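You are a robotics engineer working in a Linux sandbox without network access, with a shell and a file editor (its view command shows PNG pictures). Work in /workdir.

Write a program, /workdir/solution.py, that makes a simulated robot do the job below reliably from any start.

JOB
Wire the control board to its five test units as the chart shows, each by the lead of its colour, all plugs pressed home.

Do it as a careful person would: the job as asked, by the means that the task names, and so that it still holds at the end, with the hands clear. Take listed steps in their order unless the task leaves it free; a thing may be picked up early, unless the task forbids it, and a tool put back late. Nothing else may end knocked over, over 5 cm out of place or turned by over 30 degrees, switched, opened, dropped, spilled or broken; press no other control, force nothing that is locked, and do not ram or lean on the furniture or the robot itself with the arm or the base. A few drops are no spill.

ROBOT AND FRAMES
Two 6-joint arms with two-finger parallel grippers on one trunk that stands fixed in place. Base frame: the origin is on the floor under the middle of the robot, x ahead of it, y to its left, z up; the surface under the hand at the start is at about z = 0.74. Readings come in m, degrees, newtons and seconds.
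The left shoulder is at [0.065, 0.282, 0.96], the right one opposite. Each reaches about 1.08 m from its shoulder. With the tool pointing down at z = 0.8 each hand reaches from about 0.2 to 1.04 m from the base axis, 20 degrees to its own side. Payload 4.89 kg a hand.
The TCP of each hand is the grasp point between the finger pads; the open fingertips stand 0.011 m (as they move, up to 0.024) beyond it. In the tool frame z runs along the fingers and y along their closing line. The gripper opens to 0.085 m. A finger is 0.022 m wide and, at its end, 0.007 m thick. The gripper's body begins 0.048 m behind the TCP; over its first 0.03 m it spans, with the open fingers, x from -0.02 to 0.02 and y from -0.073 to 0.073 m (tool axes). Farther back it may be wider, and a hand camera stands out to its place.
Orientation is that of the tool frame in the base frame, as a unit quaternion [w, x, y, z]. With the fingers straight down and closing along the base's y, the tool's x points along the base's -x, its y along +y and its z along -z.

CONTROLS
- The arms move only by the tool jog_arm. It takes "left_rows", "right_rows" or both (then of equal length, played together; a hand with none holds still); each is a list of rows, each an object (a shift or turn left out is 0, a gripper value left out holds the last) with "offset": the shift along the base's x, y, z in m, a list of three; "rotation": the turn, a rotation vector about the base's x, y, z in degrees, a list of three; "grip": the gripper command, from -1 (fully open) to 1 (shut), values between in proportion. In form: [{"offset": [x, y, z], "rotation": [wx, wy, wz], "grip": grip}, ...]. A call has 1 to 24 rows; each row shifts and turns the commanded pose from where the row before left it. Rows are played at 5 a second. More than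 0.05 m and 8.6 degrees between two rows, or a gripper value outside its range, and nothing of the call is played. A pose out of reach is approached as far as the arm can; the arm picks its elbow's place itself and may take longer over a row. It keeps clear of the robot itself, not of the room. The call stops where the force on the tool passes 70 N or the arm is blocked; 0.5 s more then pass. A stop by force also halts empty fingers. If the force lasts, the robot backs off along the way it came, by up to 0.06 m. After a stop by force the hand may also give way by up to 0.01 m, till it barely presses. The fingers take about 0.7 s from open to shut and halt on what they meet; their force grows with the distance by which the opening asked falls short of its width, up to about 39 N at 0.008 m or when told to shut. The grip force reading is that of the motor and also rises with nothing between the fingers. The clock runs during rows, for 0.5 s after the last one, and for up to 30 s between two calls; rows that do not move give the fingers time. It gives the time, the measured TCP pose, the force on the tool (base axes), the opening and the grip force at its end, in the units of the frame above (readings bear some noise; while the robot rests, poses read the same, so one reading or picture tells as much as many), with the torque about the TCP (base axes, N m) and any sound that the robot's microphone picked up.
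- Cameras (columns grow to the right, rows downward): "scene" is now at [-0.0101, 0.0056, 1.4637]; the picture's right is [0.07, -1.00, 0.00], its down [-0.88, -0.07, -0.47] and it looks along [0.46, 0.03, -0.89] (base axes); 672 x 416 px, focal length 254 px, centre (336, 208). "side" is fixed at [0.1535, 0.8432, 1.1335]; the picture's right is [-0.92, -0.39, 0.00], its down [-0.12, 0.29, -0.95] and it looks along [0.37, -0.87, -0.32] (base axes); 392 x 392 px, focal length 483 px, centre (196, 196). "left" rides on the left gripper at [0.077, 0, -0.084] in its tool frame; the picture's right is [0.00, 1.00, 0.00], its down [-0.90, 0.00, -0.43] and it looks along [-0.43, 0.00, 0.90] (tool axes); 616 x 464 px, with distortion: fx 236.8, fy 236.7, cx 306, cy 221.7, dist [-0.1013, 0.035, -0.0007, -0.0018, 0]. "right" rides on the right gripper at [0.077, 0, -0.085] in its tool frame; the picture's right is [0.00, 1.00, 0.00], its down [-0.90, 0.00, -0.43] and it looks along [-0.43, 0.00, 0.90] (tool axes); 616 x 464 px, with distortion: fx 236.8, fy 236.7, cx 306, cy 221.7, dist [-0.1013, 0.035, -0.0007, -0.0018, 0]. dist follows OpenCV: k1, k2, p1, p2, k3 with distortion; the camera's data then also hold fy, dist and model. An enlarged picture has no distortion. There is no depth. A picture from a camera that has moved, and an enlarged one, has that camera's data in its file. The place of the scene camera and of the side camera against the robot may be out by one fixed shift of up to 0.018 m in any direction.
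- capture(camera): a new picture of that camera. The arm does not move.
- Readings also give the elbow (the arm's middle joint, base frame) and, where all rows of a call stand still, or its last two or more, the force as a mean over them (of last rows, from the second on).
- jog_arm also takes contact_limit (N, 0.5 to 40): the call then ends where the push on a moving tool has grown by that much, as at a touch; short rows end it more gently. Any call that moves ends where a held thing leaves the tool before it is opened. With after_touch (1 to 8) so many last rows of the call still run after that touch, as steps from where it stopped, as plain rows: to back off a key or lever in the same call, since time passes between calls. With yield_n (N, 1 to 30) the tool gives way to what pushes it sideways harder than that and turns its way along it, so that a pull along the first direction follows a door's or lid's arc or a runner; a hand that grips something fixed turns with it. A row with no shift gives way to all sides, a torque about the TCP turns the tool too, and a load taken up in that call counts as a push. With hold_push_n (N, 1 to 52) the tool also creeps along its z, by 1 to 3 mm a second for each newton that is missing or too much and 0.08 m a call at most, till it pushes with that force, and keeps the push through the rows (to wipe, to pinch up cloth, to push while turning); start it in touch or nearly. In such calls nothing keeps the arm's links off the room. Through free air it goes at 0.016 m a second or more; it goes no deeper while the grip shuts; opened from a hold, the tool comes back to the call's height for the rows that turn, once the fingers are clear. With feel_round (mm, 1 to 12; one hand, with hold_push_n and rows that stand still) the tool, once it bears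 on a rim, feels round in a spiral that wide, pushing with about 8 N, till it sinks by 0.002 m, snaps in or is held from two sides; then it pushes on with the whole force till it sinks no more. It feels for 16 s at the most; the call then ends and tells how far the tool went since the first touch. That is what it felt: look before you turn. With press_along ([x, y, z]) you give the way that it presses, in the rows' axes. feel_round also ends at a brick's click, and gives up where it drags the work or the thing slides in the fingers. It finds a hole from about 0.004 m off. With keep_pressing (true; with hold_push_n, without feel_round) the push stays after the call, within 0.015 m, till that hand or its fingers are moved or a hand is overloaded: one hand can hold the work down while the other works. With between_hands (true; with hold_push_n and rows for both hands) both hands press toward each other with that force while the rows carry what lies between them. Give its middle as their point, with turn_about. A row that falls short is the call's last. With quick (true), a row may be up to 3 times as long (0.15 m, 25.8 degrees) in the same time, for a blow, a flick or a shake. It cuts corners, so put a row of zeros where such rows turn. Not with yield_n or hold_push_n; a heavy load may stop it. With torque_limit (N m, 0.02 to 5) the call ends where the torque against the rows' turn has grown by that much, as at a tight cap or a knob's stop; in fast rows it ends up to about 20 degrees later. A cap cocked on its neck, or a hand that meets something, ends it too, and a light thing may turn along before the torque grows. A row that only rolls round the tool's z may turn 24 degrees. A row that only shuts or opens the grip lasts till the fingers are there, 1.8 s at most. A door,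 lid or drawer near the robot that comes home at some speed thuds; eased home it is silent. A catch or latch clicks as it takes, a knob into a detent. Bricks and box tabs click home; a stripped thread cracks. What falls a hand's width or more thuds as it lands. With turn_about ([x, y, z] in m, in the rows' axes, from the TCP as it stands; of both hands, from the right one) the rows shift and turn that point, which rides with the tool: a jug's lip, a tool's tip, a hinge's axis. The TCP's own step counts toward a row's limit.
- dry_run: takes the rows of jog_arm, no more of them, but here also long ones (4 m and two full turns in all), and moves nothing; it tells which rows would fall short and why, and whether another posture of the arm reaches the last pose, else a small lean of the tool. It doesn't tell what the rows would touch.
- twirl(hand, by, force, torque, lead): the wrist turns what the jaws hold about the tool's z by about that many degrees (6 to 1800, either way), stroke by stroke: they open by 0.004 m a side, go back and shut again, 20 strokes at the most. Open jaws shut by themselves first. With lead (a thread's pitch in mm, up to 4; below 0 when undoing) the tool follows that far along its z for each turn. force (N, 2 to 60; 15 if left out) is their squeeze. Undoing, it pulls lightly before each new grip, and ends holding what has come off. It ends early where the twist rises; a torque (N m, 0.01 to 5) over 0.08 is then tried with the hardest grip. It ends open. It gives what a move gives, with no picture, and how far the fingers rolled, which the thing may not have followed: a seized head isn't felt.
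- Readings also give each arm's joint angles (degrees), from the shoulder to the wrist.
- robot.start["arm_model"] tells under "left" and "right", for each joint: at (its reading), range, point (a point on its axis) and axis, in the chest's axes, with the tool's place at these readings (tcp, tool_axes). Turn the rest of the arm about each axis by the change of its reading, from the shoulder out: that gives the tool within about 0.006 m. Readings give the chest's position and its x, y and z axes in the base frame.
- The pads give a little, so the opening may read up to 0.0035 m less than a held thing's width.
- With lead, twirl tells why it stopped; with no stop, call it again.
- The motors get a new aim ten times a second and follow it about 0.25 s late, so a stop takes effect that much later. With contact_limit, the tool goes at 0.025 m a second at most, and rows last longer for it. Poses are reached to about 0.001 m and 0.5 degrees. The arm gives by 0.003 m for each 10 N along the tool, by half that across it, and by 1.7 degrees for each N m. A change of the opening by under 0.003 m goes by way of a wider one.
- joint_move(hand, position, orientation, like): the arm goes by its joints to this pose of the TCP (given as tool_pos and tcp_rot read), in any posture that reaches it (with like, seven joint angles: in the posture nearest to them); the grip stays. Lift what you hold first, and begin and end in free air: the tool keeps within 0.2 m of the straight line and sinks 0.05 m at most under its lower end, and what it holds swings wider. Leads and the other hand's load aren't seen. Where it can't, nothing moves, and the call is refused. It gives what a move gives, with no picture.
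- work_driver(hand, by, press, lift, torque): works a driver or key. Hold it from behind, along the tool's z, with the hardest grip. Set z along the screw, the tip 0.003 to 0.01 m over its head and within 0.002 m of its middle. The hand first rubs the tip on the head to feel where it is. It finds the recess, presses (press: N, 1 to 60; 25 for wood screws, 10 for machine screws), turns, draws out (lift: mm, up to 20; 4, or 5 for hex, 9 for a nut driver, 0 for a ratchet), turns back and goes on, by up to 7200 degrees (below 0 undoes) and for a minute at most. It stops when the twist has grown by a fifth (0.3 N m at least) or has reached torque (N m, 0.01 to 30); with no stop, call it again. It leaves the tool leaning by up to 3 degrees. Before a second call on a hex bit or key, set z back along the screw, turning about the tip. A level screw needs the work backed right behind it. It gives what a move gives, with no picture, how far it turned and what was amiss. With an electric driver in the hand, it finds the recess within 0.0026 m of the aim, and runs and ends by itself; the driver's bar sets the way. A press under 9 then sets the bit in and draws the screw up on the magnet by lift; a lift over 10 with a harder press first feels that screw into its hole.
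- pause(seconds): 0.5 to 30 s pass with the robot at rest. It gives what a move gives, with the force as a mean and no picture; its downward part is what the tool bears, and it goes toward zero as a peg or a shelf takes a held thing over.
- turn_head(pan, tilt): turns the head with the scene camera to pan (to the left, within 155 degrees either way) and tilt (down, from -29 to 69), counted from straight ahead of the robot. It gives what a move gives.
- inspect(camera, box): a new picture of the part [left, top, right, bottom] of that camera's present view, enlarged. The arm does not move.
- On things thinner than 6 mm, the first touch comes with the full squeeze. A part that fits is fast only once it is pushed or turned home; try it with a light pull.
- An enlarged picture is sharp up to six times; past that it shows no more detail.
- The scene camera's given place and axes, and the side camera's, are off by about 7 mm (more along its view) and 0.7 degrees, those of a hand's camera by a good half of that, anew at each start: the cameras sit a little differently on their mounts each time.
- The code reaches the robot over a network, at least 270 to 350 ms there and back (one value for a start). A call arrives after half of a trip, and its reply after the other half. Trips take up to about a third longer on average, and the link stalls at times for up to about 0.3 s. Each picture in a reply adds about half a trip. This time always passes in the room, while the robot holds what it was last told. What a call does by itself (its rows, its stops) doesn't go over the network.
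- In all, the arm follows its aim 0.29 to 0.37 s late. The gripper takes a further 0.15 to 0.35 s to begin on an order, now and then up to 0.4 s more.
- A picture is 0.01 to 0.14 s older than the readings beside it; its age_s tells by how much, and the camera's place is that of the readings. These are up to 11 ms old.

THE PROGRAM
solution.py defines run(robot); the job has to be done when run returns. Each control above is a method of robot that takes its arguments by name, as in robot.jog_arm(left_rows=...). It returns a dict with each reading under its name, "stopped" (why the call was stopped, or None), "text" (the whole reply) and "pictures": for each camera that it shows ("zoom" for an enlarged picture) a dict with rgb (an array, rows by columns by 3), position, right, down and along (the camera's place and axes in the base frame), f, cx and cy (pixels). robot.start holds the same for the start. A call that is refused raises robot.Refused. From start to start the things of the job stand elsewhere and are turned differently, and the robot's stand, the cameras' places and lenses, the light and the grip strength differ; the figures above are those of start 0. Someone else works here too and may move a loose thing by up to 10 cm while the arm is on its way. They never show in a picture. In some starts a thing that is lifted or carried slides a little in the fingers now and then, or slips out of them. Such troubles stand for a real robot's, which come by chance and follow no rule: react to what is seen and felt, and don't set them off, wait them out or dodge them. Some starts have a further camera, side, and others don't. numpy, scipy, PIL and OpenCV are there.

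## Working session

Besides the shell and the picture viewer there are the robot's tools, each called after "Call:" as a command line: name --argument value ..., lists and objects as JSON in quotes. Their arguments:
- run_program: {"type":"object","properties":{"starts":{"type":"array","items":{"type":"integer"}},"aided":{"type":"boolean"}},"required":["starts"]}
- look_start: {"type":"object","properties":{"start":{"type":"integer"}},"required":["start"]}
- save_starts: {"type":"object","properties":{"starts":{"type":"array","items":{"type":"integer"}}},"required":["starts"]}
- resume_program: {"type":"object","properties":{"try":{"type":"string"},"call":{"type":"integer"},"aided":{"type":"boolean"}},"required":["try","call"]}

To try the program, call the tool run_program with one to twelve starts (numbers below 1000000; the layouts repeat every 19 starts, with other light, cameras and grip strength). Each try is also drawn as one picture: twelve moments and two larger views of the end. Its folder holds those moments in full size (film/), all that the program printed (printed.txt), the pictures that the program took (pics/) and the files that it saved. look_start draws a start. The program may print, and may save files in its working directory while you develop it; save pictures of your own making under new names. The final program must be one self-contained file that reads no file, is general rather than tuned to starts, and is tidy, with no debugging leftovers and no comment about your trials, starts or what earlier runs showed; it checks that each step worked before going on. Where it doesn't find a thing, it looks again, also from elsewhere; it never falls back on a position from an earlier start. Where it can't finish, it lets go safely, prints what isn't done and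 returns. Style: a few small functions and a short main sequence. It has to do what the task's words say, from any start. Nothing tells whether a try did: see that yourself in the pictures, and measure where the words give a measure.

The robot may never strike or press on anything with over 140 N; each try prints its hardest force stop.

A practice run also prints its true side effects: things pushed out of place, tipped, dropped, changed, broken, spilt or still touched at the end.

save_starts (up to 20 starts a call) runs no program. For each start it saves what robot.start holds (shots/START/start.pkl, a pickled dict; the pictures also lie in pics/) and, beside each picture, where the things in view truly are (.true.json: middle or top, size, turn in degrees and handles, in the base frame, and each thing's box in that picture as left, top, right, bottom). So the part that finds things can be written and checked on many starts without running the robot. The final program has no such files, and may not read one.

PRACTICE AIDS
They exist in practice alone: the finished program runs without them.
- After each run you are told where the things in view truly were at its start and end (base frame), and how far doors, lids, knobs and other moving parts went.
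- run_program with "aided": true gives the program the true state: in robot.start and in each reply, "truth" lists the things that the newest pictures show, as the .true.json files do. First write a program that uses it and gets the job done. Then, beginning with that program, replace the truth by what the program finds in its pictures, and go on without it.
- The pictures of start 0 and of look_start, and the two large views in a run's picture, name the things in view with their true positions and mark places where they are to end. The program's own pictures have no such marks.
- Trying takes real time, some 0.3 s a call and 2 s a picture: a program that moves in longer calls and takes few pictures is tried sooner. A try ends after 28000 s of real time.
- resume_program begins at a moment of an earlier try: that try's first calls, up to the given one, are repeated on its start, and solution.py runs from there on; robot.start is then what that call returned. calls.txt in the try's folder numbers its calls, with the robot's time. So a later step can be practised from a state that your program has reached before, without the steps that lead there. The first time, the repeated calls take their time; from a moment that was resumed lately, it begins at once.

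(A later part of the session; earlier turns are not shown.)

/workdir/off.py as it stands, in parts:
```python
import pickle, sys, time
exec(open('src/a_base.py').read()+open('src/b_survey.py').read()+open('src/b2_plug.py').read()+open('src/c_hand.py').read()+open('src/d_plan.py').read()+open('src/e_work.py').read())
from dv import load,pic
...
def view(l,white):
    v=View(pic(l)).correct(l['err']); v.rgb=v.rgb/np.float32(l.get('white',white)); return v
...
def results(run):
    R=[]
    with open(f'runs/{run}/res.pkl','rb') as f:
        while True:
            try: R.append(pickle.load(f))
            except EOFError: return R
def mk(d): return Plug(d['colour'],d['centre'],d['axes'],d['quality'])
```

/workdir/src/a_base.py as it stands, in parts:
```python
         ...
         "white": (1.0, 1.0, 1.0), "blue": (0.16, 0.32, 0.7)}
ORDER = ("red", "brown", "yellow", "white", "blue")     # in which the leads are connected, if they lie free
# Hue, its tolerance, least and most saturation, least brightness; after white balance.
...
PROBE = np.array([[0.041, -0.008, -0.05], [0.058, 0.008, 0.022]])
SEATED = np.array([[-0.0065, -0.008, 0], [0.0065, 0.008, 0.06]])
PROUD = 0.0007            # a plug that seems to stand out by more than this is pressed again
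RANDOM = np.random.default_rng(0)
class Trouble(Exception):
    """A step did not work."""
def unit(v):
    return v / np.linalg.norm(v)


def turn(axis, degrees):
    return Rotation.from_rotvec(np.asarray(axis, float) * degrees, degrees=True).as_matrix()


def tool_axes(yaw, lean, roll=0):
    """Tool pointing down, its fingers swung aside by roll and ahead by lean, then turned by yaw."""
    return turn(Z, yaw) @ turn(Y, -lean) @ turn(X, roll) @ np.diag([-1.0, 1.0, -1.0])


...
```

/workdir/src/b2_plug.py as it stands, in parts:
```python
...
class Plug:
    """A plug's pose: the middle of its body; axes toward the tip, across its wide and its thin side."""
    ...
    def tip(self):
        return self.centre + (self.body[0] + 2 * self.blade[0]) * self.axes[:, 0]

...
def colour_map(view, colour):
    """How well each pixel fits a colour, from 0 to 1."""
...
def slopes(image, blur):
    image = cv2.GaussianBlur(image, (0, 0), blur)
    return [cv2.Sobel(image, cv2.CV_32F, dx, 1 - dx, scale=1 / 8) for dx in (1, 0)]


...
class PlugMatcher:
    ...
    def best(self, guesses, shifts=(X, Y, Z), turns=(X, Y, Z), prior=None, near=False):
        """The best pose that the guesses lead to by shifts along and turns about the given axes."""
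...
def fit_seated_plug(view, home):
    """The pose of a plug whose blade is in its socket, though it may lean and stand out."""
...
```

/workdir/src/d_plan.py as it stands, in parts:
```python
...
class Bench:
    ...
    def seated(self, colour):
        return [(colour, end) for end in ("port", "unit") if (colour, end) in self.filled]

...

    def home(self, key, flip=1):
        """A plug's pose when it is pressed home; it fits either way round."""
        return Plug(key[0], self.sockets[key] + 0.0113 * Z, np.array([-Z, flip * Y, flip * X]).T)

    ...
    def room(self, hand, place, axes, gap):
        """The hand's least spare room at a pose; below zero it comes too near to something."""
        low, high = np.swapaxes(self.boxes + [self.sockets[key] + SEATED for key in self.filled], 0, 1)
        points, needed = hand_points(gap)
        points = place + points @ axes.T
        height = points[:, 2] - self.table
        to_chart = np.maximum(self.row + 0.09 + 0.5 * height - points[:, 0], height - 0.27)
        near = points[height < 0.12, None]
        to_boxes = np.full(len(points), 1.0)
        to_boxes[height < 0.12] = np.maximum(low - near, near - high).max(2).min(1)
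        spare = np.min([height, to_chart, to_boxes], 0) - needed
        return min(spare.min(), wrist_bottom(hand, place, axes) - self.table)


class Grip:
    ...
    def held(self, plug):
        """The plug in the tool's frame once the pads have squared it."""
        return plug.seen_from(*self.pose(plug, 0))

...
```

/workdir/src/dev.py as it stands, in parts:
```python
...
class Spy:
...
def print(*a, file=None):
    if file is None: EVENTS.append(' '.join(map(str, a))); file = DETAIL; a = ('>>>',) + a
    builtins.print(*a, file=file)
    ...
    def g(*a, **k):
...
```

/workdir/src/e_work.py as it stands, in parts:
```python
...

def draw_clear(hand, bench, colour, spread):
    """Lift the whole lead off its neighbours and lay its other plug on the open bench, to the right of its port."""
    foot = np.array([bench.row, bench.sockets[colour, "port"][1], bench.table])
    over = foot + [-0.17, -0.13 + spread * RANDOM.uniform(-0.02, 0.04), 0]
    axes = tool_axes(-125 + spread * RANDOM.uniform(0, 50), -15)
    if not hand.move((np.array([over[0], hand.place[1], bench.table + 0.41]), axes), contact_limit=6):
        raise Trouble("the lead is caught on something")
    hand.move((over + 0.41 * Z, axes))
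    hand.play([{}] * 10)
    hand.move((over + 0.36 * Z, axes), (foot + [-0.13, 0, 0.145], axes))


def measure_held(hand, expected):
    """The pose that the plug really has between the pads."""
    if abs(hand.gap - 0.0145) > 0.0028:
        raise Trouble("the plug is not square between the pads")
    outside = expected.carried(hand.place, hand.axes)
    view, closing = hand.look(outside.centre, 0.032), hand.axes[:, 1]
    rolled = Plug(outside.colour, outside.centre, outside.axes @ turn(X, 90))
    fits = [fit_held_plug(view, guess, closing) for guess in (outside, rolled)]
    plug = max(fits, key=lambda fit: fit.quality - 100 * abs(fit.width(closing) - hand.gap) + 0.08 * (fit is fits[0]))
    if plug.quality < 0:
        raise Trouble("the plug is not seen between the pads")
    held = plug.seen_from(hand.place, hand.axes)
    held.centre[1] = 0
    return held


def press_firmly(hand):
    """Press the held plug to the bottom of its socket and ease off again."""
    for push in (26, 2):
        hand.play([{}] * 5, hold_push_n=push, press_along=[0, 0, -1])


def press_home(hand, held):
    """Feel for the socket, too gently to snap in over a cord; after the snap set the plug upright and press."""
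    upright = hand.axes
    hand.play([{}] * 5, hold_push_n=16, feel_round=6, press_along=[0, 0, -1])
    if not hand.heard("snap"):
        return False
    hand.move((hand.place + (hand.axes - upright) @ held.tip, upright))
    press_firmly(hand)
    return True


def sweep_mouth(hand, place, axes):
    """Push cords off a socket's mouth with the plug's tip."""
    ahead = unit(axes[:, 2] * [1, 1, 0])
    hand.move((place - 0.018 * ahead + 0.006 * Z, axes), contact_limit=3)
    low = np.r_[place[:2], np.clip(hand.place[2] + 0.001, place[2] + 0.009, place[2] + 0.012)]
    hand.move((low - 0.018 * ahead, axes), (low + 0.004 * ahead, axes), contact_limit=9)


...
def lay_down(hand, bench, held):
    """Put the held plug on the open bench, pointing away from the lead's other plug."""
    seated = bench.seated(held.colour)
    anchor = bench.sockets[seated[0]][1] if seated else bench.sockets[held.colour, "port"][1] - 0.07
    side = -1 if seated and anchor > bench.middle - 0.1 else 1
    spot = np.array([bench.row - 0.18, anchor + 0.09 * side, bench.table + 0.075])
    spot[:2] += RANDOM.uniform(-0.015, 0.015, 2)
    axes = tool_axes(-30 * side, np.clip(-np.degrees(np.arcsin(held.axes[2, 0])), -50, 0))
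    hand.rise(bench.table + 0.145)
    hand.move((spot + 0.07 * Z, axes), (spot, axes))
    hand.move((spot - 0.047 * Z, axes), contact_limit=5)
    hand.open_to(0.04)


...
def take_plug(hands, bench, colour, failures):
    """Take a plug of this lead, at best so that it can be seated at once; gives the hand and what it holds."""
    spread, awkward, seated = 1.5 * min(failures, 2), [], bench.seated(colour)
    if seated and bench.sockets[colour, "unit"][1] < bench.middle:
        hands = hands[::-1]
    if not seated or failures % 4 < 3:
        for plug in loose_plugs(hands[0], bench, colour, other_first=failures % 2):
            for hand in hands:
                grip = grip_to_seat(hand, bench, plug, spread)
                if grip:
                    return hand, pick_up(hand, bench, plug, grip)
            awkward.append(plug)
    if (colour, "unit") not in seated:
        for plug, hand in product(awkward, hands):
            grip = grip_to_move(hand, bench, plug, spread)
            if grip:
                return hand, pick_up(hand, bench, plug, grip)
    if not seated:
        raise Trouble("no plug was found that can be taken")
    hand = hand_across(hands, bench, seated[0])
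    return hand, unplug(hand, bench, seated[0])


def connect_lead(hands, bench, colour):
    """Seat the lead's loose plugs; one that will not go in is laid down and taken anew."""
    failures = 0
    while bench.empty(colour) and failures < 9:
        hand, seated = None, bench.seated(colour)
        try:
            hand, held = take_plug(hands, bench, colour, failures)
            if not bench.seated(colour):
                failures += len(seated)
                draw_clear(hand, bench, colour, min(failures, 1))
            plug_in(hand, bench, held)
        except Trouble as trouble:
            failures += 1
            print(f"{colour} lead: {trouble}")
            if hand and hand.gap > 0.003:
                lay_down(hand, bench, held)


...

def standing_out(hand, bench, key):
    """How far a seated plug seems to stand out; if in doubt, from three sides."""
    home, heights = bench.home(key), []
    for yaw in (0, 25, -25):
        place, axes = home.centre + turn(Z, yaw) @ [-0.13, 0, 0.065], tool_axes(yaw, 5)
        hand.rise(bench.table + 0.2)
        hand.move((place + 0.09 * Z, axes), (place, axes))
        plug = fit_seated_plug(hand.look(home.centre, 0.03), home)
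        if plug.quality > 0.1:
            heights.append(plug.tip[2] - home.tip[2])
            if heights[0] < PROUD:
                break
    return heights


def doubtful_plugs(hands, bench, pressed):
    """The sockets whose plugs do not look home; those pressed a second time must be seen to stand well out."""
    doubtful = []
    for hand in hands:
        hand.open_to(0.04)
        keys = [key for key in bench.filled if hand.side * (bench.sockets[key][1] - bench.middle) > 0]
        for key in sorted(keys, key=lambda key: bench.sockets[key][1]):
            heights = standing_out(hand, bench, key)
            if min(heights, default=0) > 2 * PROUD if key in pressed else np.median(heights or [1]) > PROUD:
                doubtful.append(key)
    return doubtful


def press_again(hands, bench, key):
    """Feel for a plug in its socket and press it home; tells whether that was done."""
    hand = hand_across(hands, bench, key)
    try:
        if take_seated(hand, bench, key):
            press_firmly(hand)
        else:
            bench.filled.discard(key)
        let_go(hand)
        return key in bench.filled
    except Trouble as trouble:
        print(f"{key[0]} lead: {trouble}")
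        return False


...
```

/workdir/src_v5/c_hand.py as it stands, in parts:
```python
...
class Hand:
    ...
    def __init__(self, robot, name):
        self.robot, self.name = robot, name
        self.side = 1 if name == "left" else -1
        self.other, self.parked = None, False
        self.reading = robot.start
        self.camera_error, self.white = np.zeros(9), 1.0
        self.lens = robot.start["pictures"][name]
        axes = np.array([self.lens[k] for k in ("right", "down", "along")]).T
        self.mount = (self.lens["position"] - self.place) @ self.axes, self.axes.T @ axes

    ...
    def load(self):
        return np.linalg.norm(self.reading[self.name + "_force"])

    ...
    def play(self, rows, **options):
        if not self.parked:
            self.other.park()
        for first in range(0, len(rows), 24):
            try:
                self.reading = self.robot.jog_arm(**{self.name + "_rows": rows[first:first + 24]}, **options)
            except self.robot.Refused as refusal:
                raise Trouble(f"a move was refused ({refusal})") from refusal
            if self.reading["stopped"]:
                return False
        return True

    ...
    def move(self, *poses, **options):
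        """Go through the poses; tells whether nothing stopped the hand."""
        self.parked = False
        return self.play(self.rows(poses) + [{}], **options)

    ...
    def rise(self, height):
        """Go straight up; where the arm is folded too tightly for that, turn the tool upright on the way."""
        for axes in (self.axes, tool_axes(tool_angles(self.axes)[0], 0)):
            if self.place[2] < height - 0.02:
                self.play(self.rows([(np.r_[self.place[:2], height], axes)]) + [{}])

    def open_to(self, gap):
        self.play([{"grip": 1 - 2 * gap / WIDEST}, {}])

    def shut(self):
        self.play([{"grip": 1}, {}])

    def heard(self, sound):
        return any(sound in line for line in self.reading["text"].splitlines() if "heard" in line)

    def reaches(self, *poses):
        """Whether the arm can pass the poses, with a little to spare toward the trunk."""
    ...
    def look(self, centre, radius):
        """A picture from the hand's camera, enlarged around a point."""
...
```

View /workdir/v/s.png

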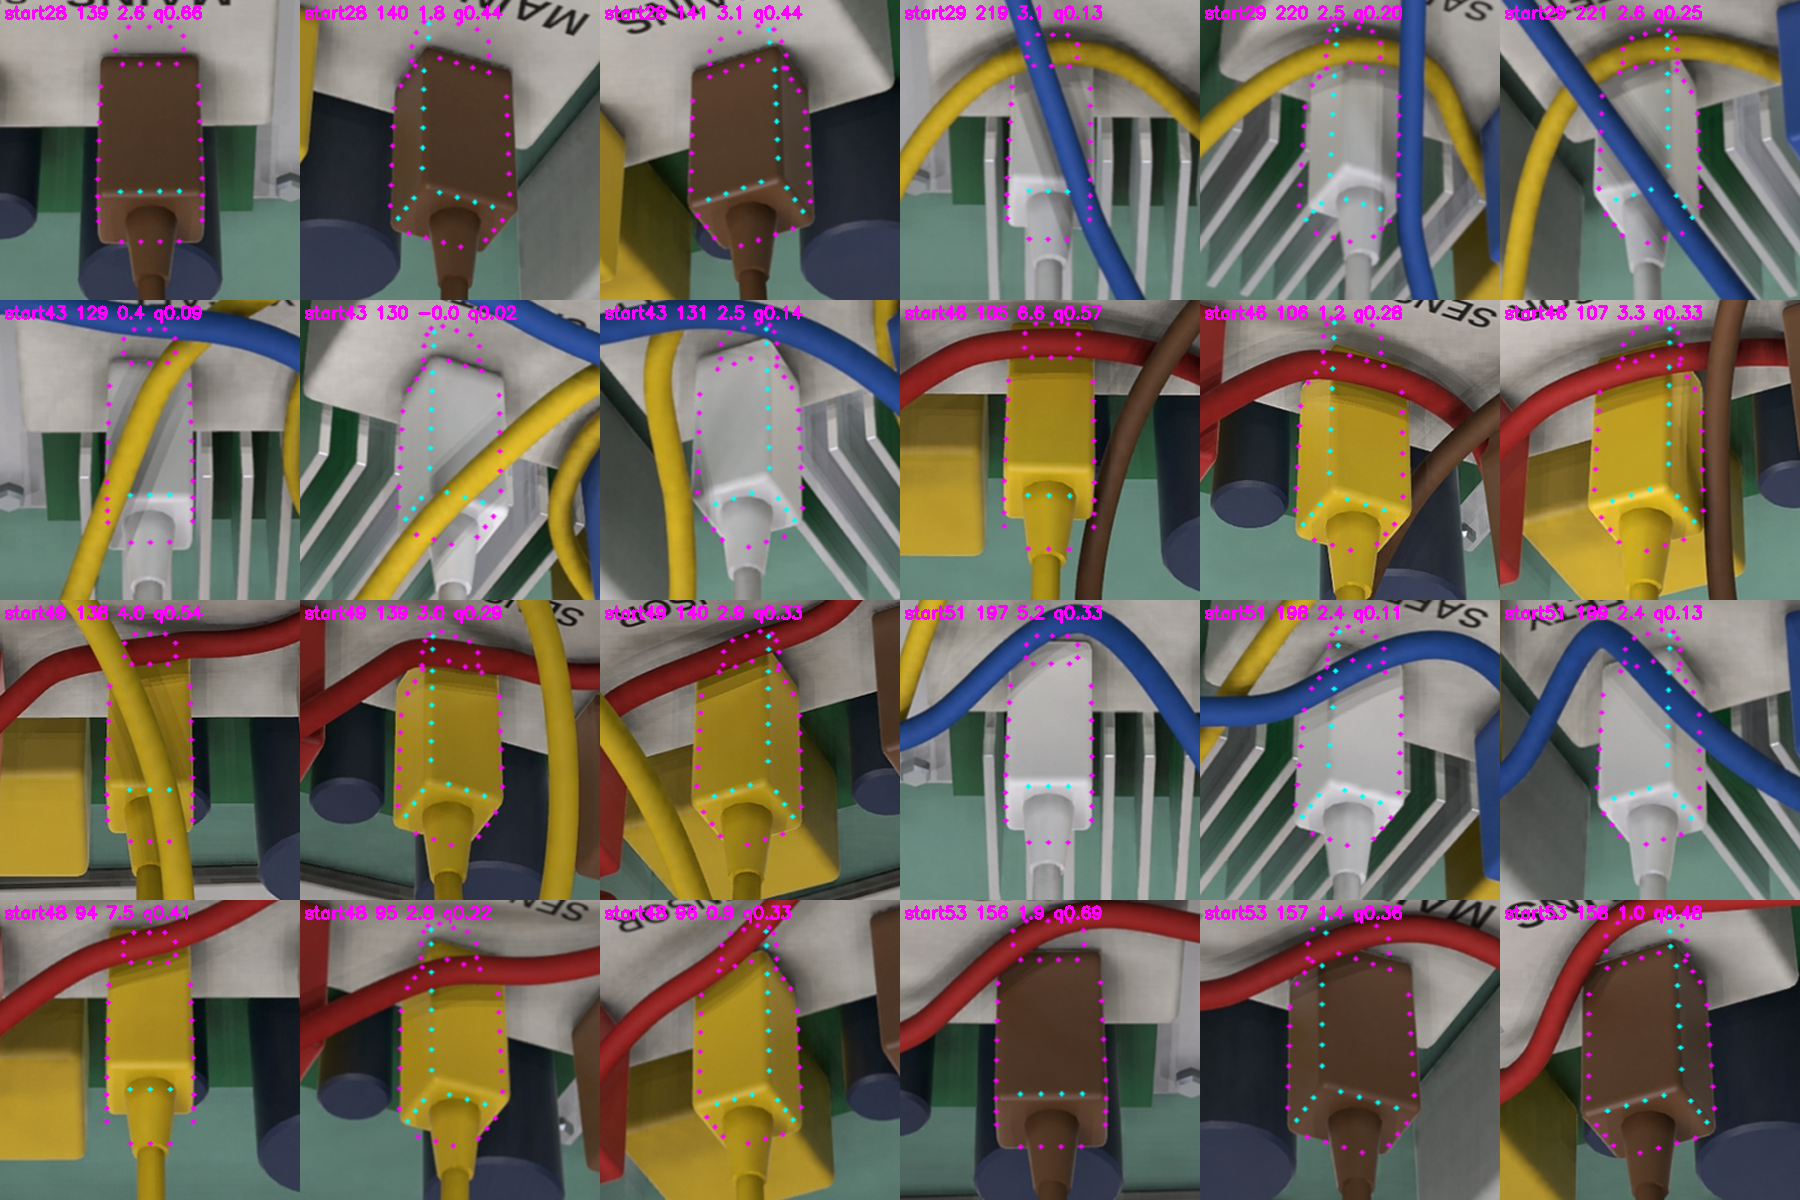

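```bash
cd /workdir; cat > t37.py <<'E'
exec(open('off.py').read())
import glob
D=[]
for run in sorted(glob.glob('runs/01[3-9]_start*')+glob.glob('runs/02*_start*')):
    try: R=results(run[5:]); L=load(run)
    except Exception: continue
    grp=[]
    for name,i,a in R:
        if name=='fit_seated_plug' and isinstance(a[0],dict) and isinstance(a[1],dict):
            home,p=mk(a[0]),mk(a[1]); T=[t for t in L[i-1]['truth'] or [] if t['name']==home.colour+' plug' and np.linalg.norm(t['centre']-home.centre)<0.02]
            if T and 'white' in L[i-1]: grp.append((run[5:],i,L[i-1],a[0],T[0]['centre'][2],T[0]['tilt'],p.tip[2]-home.tip[2]))
        if name=='standing_out':
            if grp and (grp[0][4]>0.7885 or min(g[6] for g in grp)>0.0005 or len(grp)>1 or np.random.rand()<0.1): D.append(grp)
            grp=[]
import collections
print(collections.Counter(g[0][4] for g in D), sum(map(len,D)))
pickle.dump(D,open('seated22.pkl','wb'))
E
python3 t37.py; nproc
```

```text
Counter({0.788: 88, 0.789: 40, 0.79: 2, 0.791: 1}) 262
2
```

```bash
cd /workdir; cat > t38.py <<'E'
exec(open('off.py').read())
import os
D=pickle.load(open('seated22.pkl','rb')); mode=sys.argv[1]
class M(PlugMatcher):
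    def blurred(self, blur):
        if blur not in self.fields and 'm' in mode:
            v=self.views[0]; scale=self.scales[0]
            others=np.max([colour_map(v,c) for c in ('red','yellow','blue','brown') if c!=self.colour],0)
            k=int(0.0008*scale)*2+1; clear=1-cv2.dilate(others,np.ones((k,k),np.uint8))
            edges,*colours=self.maps[0]; size=max(blur*scale,1.0)
            near=cv2.GaussianBlur(edges*clear[...,None],(0,0),size)
            parts=[np.dstack([near,*[s*clear for s in slopes(c,size)]])*size*2.5 for c in colours]
            self.fields[blur]=[(parts,cv2.GaussianBlur(np.dstack(colours),(0,0),size))]
        return super().blurred(blur)
def fit(view, home):
    w=float(sys.argv[2])
    def prior(centres, frames):
        aside = centres + 0.016 * frames[:, :, 0] - home.centre
        h=np.maximum(centres[:,2]-home.centre[2],0)
        return 0.04 * np.square(aside[:, :2] / [0.0005, 0.001]).sum(1) + 2 * np.square(frames[:, :2, 0]).sum(1)+w*h/0.001
    guesses = [Plug(home.colour, home.centre + height * Z, home.axes) for height in (-0.001, 0, 0.002, 0.004, 0.007)]
    p=M(home.colour, [view], home.centre, seated=True).best(guesses, turns=[X, Y], prior=prior, near=True)
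    return 1e3*(p.tip[2]-home.tip[2]), p.quality
out=[]
for g in D:
    if g[0][4]==0.789: continue
    row=[]
    for down in (0,0.002,0.0035):
        r=[]
        for run,i,l,h,z,tilt,_ in g:
            home=mk(h); home.centre=home.centre-down*Z; r.append(fit(view(l,1),home))
        row.append(r)
    out.append((g[0][0],g[0][1],g[0][4],row))
pickle.dump(out,open(f'fit_{mode}_{sys.argv[2]}.pkl','wb'))
for qmin in (0.1,0.0):
  m=np.array([[min([h for h,q in r if q>qmin],default=9) for r in o[3]] for o in out if o[2]==0.788])
  print(mode,sys.argv[2],qmin,len(m),[(t,(m>t).sum(0).tolist()) for t in (0.7,1.0,1.3)],'novalid',(m==9).sum(0),[np.round([h for h,q in o[3][0]],1) for o in out if o[2]>0.789])
E
export OMP_NUM_THREADS=1; (python3 t38.py n 0; python3 t38.py n 0.04) > o1.txt & (python3 t38.py m 0; python3 t38.py m 0.025) > o2.txt; wait; cat o1.txt o2.txt
```

```text
n 0 0.1 88 [(0.7, [10, 83, 88]), (1.0, [4, 69, 88]), (1.3, [4, 60, 88])] novalid [0 0 1] [array([1.9, 2.4, 2.2]), array([0.4, 0.1, 0.5]), array([1.2, 1.4, 1.3])]
n 0 0.0 88 [(0.7, [8, 83, 88]), (1.0, [3, 69, 88]), (1.3, [3, 60, 88])] novalid [0 0 0] [array([1.9, 2.4, 2.2]), array([0.4, 0.1, 0.5]), array([1.2, 1.4, 1.3])]
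n 0.04 0.1 88 [(0.7, [0, 55, 73]), (1.0, [0, 38, 71]), (1.3, [0, 27, 68])] novalid [0 2 5] [array([1.7, 2.3, 2. ]), array([0.1, 0. , 0.2]), array([1. , 0.7, 0.9])]
n 0.04 0.0 88 [(0.7, [0, 52, 68]), (1.0, [0, 36, 66]), (1.3, [0, 26, 63])] novalid [0 0 0] [array([1.7, 2.3, 2. ]), array([0.1, 0. , 0.2]), array([1. , 0.7, 0.9])]
m 0 0.1 88 [(0.7, [26, 84, 88]), (1.0, [25, 76, 88]), (1.3, [20, 67, 88])] novalid [2 2 3] [array([2. , 2.3, 2.2]), array([0.4, 0.1, 0.4]), array([1.2, 1.5, 1.3])]
m 0 0.0 88 [(0.7, [20, 83, 87]), (1.0, [19, 75, 87]), (1.3, [14, 64, 87])] novalid [0 0 0] [array([2. , 2.3, 2.2]), array([0.4, 0.1, 0.4]), array([1.2, 1.5, 1.3])]
m 0.025 0.1 88 [(0.7, [9, 73, 78]), (1.0, [8, 60, 78]), (1.3, [8, 49, 78])] novalid [3 5 7] [array([1.9, 2. , 1.5]), array([0.3, 0. , 0.4]), array([1.1, 1.4, 1. ])]
m 0.025 0.0 88 [(0.7, [4, 68, 76]), (1.0, [3, 54, 76]), (1.3, [3, 43, 76])] novalid [0 1 2] [array([1.9, 2. , 1.5]), array([0.3, 0. , 0.4]), array([1.1, 1.4, 1. ])]
```

```bash
cd /workdir; export OMP_NUM_THREADS=1; python3 t38.py n 0.01 > o1.txt & python3 t38.py n 0.02 > o2.txt; wait; cat o1.txt o2.txt; python3 - <<'E'
import pickle
s=pickle.load(open('/workdir/shots/0/start.pkl','rb'))
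for h in ('left','right'): print([ (j['at'],j['range']) for j in s['arm_model'][h]['joints']] if isinstance(s['arm_model'][h],dict) and 'joints' in s['arm_model'][h] else str(s['arm_model'][h])[:600])
E
```

```text
n 0.01 0.1 88 [(0.7, [6, 81, 88]), (1.0, [4, 65, 88]), (1.3, [4, 55, 88])] novalid [0 1 1] [array([1.9, 2.4, 2.1]), array([0.4, 0.1, 0.4]), array([1.2, 1.3, 1.2])]
n 0.01 0.0 88 [(0.7, [4, 81, 87]), (1.0, [2, 65, 87]), (1.3, [2, 53, 87])] novalid [0 0 0] [array([1.9, 2.4, 2.1]), array([0.4, 0.1, 0.4]), array([1.2, 1.3, 1.2])]
n 0.02 0.1 88 [(0.7, [2, 73, 85]), (1.0, [2, 60, 85]), (1.3, [2, 46, 85])] novalid [0 1 2] [array([1.9, 2.3, 2.1]), array([0.3, 0. , 0.4]), array([1.1, 0.8, 1.1])]
n 0.02 0.0 88 [(0.7, [1, 71, 83]), (1.0, [1, 58, 83]), (1.3, [1, 44, 83])] novalid [0 0 0] [array([1.9, 2.3, 2.1]), array([0.3, 0. , 0.4]), array([1.1, 0.8, 1.1])]
{'at': [-2.24, 12.06, 0.0, 94.48, 106.54, 89.98, -2.23], 'range': [[-170.0, 170.0], [-95.0, 112.0], [0.0, 0.0], [2.0, 164.0], [-66.0, 273.0], [-170.0, 170.0], [-175.0, 175.0]], 'point': [[0.06, 0.42, 0.0], [0.0654, 0.2821, 0.0], [0.0654, 0.2821, 0.0], [0.149, 0.4165, 0.4156], [0.5245, 0.4311, 0.3041], [0.5294, 0.3042, 0.3041], [0.6294, 0.3081, 0.2041]], 'axis': [[0.0, 0.0, -1.0], [-0.039, 0.9992, 0.0], [0.0, 0.0, 0.0], [-0.039, 0.9992, 0.0], [0.039, -0.9992, 0.0], [0.9992, 0.039, 0.0002], [-0.0002, 0.0003, 1.0]], 'slides': [False, False, False, False, False, False, False], 'tcp': [0.6294, 0.30
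{'at': [-0.03, 10.76, 0.0, 99.52, 110.28, 90.0, -0.03], 'range': [[-170.0, 170.0], [-95.0, 112.0], [0.0, 0.0], [2.0, 164.0], [-66.0, 273.0], [-170.0, 170.0], [-175.0, 175.0]], 'point': [[0.06, -0.42, 0.0], [0.0601, -0.282, 0.0], [0.0601, -0.282, 0.0], [0.1393, -0.413, 0.4175], [0.507, -0.4132, 0.2817], [0.5071, -0.2862, 0.2817], [0.6071, -0.2863, 0.1817]], 'axis': [[0.0, 0.0, 1.0], [0.0005, 1.0, 0.0], [0.0, 0.0, 0.0], [0.0005, 1.0, 0.0], [-0.0005, -1.0, 0.0], [-1.0, 0.0005, 0.0], [0.0, 0.0, -1.0]], 'slides': [False, False, False, False, False, False, False], 'tcp': [0.6071, -0.2862, 0.0396], '
```

```bash
cd /workdir; python3 - <<'E'
def sub(p,a,b,n=1):
    s=open(p).read(); assert s.count(a)>=1,(p,a); open(p,'w').write(s.replace(a,b,n))
A,B2,C,D,E='src/a_base.py','src/b2_plug.py','src/c_hand.py','src/d_plan.py','src/e_work.py'
sub(A,'("red", "brown", "yellow", "white", "blue")','("brown", "yellow", "red", "white", "blue")')
sub(A,'SEATED = np.array([[-0.0065, -0.008, 0], [0.0065, 0.008, 0.06]])','''SEATED = {"port": np.array([[-0.0065, -0.008, 0], [0.0065, 0.008, 0.06]]),
          "unit": np.array([[-0.0065, -0.008, 0], [0.0065, 0.008, 0.036]])}''')
sub(D,'self.sockets[key] + SEATED for key','self.sockets[key] + SEATED[key[1]] for key')
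sub(D,'''    def home(self, key, flip=1):''','''    def side(self, colour):
        """1 if a lead's unit stands to the left of its port, else -1."""
        return np.sign(self.sockets[colour, "unit"][1] - self.sockets[colour, "port"][1])

    def home(self, key, flip=1):''')
sub(B2,'''        aside = centres + 0.016 * frames[:, :, 0] - home.centre
        return 0.04 * np.square(aside[:, :2] / [0.0005, 0.001]).sum(1) + 2 * np.square(frames[:, :2, 0]).sum(1)
''','''        aside = (centres + 0.016 * frames[:, :, 0] - home.centre)[:, :2] / [0.0005, 0.001]
        out = np.maximum(centres[:, 2] - home.centre[2], 0)
        return 0.04 * np.square(aside).sum(1) + 2 * np.square(frames[:, :2, 0]).sum(1) + 15 * out
''')
sub(C,'''        self.reading = robot.start
''','''        self.reading, self.sounds = robot.start, ""
''')
sub(C,'''            if self.reading["stopped"]:
''','''            self.sounds += "".join(line for line in self.reading["text"].splitlines() if "heard" in line)
            if self.reading["stopped"]:
''')
sub(C,'''    def heard(self, sound):
        return any(sound in line for line in self.reading["text"].splitlines() if "heard" in line)

''','')
s=open(E).read()
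a=s.index('def draw_clear'); b=s.index('def measure_held')
s=s[:a]+'''def draw_clear(hand, bench, colour, again):
    """Lift the whole lead off its neighbours and lay its other plug on the open bench, on the side of its unit."""
    side, foot = bench.side(colour), np.array([bench.row, bench.sockets[colour, "port"][1], bench.table])
    over = foot + [-0.18, side * (0.12 + again * RANDOM.uniform(-0.04, 0.02)), 0]
    axes, top = tool_axes(side * (100 - again * RANDOM.uniform(0, 50)), -15), over + (0.5 if again else 0.41) * Z
    if not hand.move((np.array([top[0], hand.place[1], top[2]]), axes), (top, axes), contact_limit=6):
        raise Trouble("the lead is caught on something")
    hand.move((over + 0.36 * Z, axes), (foot + [-0.13, 0, 0.145], axes))


'''+s[b:]
s=s.replace("draw_clear(hand, bench, colour, min(failures, 1))","draw_clear(hand, bench, colour, again=failures > 0)")
a=s.index('def press_home'); b=s.index('def sweep_mouth')
s=s[:a]+'''def press_home(hand, held):
    """Feel for the socket, too gently to snap in over a cord; after the snap set the plug upright and press."""
    start, upright, hand.sounds = hand.place, hand.axes, ""
    hand.play([{}] * 5, hold_push_n=16, feel_round=6, press_along=[0, 0, -1])
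    if "snap" in hand.sounds or start[2] - hand.place[2] > 0.0095:
        hand.move((hand.place + (hand.axes - upright) @ held.tip, upright))
        if "snap" not in hand.sounds:  # nearly home: take it higher up, for a cord may lie under the fingers
            hand.open_to(hand.gap + 0.004)
            hand.move((hand.place + 0.003 * Z, upright))
            hand.shut()
            hand.play([{}] * 5, hold_push_n=16, press_along=[0, 0, -1])
    if "snap" in hand.sounds:
        press_firmly(hand)
    return "snap" in hand.sounds


'''+s[b:]
s=s.replace('''    seated = bench.seated(held.colour)
    anchor = bench.sockets[seated[0]][1] if seated else bench.sockets[held.colour, "port"][1] - 0.07
    side = -1 if seated and anchor > bench.middle - 0.1 else 1
''','''    port, seated = (held.colour, "port"), bench.seated(held.colour)
    side = bench.side(held.colour) * (1 if port in seated else -1)
    anchor = bench.sockets[seated[0]][1] if seated else bench.sockets[port][1] - 0.07 * side
''')
s=s.replace('''    if seated and bench.sockets[colour, "unit"][1] < bench.middle:''','''    if seated and bench.side(colour) < 0:''')
a=s.index('def standing_out'); b=s.index('def press_again')
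s=s[:a]+'''def standing_out(hand, bench, key):
    """How far a seated plug stands out, or None if it is hidden; a cord before it can mislead a single view."""
    home, heights = bench.home(key), []
    for yaw in (0, 25, -25):
        place, axes = home.centre + turn(Z, yaw) @ [-0.13, 0, 0.065], tool_axes(yaw, 5)
        hand.rise(bench.table + 0.2)
        hand.move((place + 0.09 * Z, axes), (place, axes))
        plug = fit_seated_plug(hand.look(home.centre, 0.03), home)
        if plug.quality > 0.05:
            heights.append(plug.tip[2] - home.tip[2])
            if heights[-1] < PROUD:
                break
    return min(heights, default=None)


def doubtful_plugs(hands, bench, pressed):
    """The sockets whose plugs stand out, or are hidden and have not been pressed a second time."""
    doubtful = []
    for hand in hands:
        hand.open_to(0.04)
        keys = [key for key in bench.filled if hand.side * (bench.sockets[key][1] - bench.middle) > 0]
        for key in sorted(keys, key=lambda key: bench.sockets[key][1]):
            height = standing_out(hand, bench, key)
            if key not in pressed if height is None else height > PROUD:
                doubtful.append(key)
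    return doubtful


'''+s[b:]
open(E,'w').write(s)
E
./build.sh dev.py; grep -n "heard" runs/022_start46/detail.txt | head -2 | cut -c1-400
```

```text
1255 ../solution.py
108:  #79 t=156.5 L 5 {'hold_push_n': 16, 'feel_round': 6, 'press_along': [0, 0, -1]} [0.4814, 0.0698, 0.8034] [ 0. 42.  0.] F [0.2, 0.4, 0.3] gap 0.0159 stopped in row 5 (left hand): it sank and bears again, or is held from two sides; the commanded pose is now the measured one the left tool went since the first touch: [0.0009, -0.0001, -0.0058] heard: snap stopped in row 5 (left hand): it sank an
201:  #141 t=265.7 R 5 {'hold_push_n': 16, 'feel_round': 6, 'press_along': [0, 0, -1]} [0.4747, 0.3005, 0.7991] [-2. 56.  0.] F [1.4, -1.0, 2.5] gap 0.016 stopped in row 5 (right hand): it sank and bears again, or is held from two sides; the commanded pose is now the measured one the right tool went since the first touch: [-0.002, 0.0002, -0.0071] heard: snap stopped in row 5 (right hand): it sank
```

```bash
cd /workdir && ls && wc -l src/*.py solution.py && cat build.sh && cat src/a_base.py
```

```text
__pycache__
build.sh
cal0.pkl
chk.py
chk2.py
d.sh
dv.py
ev.py
exp.py
exp1.py
fit_m_0.025.pkl
fit_m_0.pkl
fit_n_0.01.pkl
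fit_n_0.02.pkl
fit_n_0.04.pkl
fit_n_0.pkl
held.pkl
held13.pkl
hist.py
ik.py
keep_dev.py
lib0.py
meas.py
mkheld.py
mont.py
o1.txt
o2.txt
off.py
pics
plan.py
runs
seat.py
seated19.pkl
seated22.pkl
sheet.py
shots
solution.py
src
src_v1
src_v2
src_v3
src_v4
src_v5
st.py
start0
t1.py
t10.py
t11.py
t12.py
t13.py
t14.py
t15.py
t16.py
t17.py
t18.py
t19.py
t2.py
t20.py
t21.py
t22.py
t23.py
t24.py
t25.py
t26.py
t27.py
t28.py
t29.py
t3.py
t30.py
t31.py
t32.py
t33.py
t34.py
t35.py
t36.py
t37.py
t38.py
t4.py
t5.py
t6.py
t7.py
t8.py
t9.py
tr.py
tri.py
v
   114 src/a_base.py
   223 src/b2_plug.py
   142 src/b_survey.py
   181 src/c_hand.py
   161 src/d_plan.py
    89 src/dev.py
   345 src/e_work.py
    38 src/lay.py
    25 src/probe.py
    92 src/proto.py
    31 src/reach.py
  1255 solution.py
  2696 total
#!/bin/sh
cd /workdir/src
cat a_base.py b_survey.py b2_plug.py c_hand.py d_plan.py e_work.py $1 > ../solution.py
python3 -m py_compile ../solution.py && wc -l ../solution.py
"""Wire the control board to its five test units as the chart shows."""
from contextlib import suppress
from itertools import product

import cv2
import numpy as np
from scipy.linalg import block_diag
from scipy.optimize import least_squares, linear_sum_assignment
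from scipy.spatial.transform import Rotation

X, Y, Z = np.eye(3)
TABLE_Z = 0.74            # rough height of the bench; the survey measures it
SOCKET_HEIGHT = 0.037     # socket mouths above the bench
BENCH_DEPTH = 0.262       # how far the bench reaches in front of the sockets
LABEL_BEFORE = 0.024      # a socket's name is printed this far in front of it
TINTS = {"brown": (0.5, 0.33, 0.22), "red": (0.8, 0.18, 0.16), "yellow": (0.95, 0.8, 0.2),
         "white": (1.0, 1.0, 1.0), "blue": (0.16, 0.32, 0.7)}
ORDER = ("brown", "yellow", "red", "white", "blue")     # in which the leads are connected, if they lie free
# Hue, its tolerance, least and most saturation, least brightness; after white balance.
HUES = {"brown": (26, 15, 0.24, 0.72, 0.1), "red": (358, 12, 0.42, 1.1, 0.1), "yellow": (52, 13, 0.42, 1.1, 0.25),
        "white": (0, 190, -1, 0.15, 0.5), "blue": (218, 16, 0.42, 1.1, 0.15), "blade": (50, 190, -1, 0.17, 0.5)}
# Half sizes of a plug's body and blade: along it, across its wide side, across its thin side.
LARGE = np.array([[0.0117, 0.0078, 0.00633], [0.0044, 0.0056, 0.0035]])
SMALL = np.array([[0.0117, 0.00633, 0.00633], [0.0044, 0.0042, 0.00215]])
SIZES = {"brown": LARGE, "red": LARGE, "yellow": SMALL, "white": SMALL, "blue": SMALL}
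ROUND = 0.002             # radius of the body's edges
SHOULDER = np.array([0.065, 0.282, 0.96])     # of the left arm, as is PARKING
PARKING = np.array([0.45, 0.33, 1.38])
WIDEST = 0.085            # the gripper's full opening
FINGER_END = 0.0235       # how far the nearly shut fingers reach beyond the TCP
# The hand's cross-sections: distance behind the finger ends, half width, reach beyond the pad, room to keep.
SECTIONS = np.array([[0, 0.011, 0.007, 0.0009], [0.009, 0.011, 0.0105, 0.0012], [0.032, 0.011, 0.012, 0.002],
                     [0.042, 0.014, 0.032, 0.003], [0.075, 0.02, 0.046, 0.006], [0.105, 0.036, 0.056, 0.01],
                     [0.135, 0.045, 0.04, 0.015], [0.32, 0.06, 0.05, 0.02]])
# Corners of what stands about a socket, from the middle of its mouth.
HOUSING = np.array([[-0.039, -0.036, -0.05], [0.09, 0.036, 0]])
BOARD = np.array([[-0.056, -0.038, -0.05], [0.09, 0.038, -0.028]])
MACHINE = np.array([[0.041, -0.028, -0.05], [0.09, 0.028, 0.038]])       # on the units with large sockets
READOUT = np.array([[0.038, -0.024, -0.05], [0.064, 0.024, 0.006]])      # on the others, one of these two
PROBE = np.array([[0.041, -0.008, -0.05], [0.058, 0.008, 0.022]])
SEATED = {"port": np.array([[-0.0065, -0.008, 0], [0.0065, 0.008, 0.06]]),
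          "unit": np.array([[-0.0065, -0.008, 0], [0.0065, 0.008, 0.036]])}
PROUD = 0.0007            # a plug that seems to stand out by more than this is pressed again
RANDOM = np.random.default_rng(0)


class Trouble(Exception):
    """A step did not work."""


def unit(v):
    return v / np.linalg.norm(v)


def turn(axis, degrees):
    return Rotation.from_rotvec(np.asarray(axis, float) * degrees, degrees=True).as_matrix()


def tool_axes(yaw, lean, roll=0):
    """Tool pointing down, its fingers swung aside by roll and ahead by lean, then turned by yaw."""
    return turn(Z, yaw) @ turn(Y, -lean) @ turn(X, roll) @ np.diag([-1.0, 1.0, -1.0])


class View:
    """An undistorted picture with the place of its camera."""

    def __init__(self, picture, white=1.0):
        self.rgb = np.float32(picture["rgb"] / white)
        self.f = picture["f"]
        self.centre = np.array([picture["cx"], picture["cy"]]) - 0.5
        self.place = np.array(picture["position"], float)
        self.axes = np.array([picture[k] for k in ("right", "down", "along")], float).T
        self.given = self.place, self.axes

    def correct(self, error):
        """Apply a mounting error: shift and turn in the camera's axes, shift in the base's."""
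        place, axes = self.given
        self.place = place + axes @ error[:3] + error[6:]
        self.axes = axes @ Rotation.from_rotvec(error[3:6]).as_matrix()
        return self

    def pixel(self, points):
        local = (points - self.place) @ self.axes
        return self.centre + self.f * local[..., :2] / np.maximum(local[..., 2:], 1e-3)

    def point(self, pixel, height):
        ray = self.axes @ np.append((np.asarray(pixel) - self.centre) / self.f, 1)
        return self.place + ray * (height - self.place[2]) / ray[2]

    def sees(self, points, margin=0):
        pixel = self.pixel(points)
        return ((pixel >= margin) & (pixel <= np.array(self.rgb.shape[1::-1]) - 1 - margin)).all(-1)

    def sample(self, points, image=None):
        """The picture's values at a two-dimensional array of points in the room."""
        pixel = self.pixel(points).astype(np.float32)
        image = self.rgb if image is None else image
        return cv2.remap(image, pixel, None, cv2.INTER_LINEAR, borderMode=cv2.BORDER_REPLICATE)


def plan_grid(centre, half_x, half_y, step):
    """Points of a level rectangle, laid out as the robot would read it."""
    rows, columns = round(half_x / step), round(half_y / step)
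    down, right = np.mgrid[-rows:rows + 1, -columns:columns + 1]
    return centre - step * (down[..., None] * X + right[..., None] * Y)


def ink(rgb, size):
    """How much darker each pixel is than the surface around it, from 0 to 1."""
    grey = cv2.GaussianBlur(rgb.mean(2), (0, 0), 0.6)
    paper = cv2.morphologyEx(grey, cv2.MORPH_CLOSE, np.ones((size, size), np.uint8))
    return 1 - (grey + 1) / (paper + 1)
```

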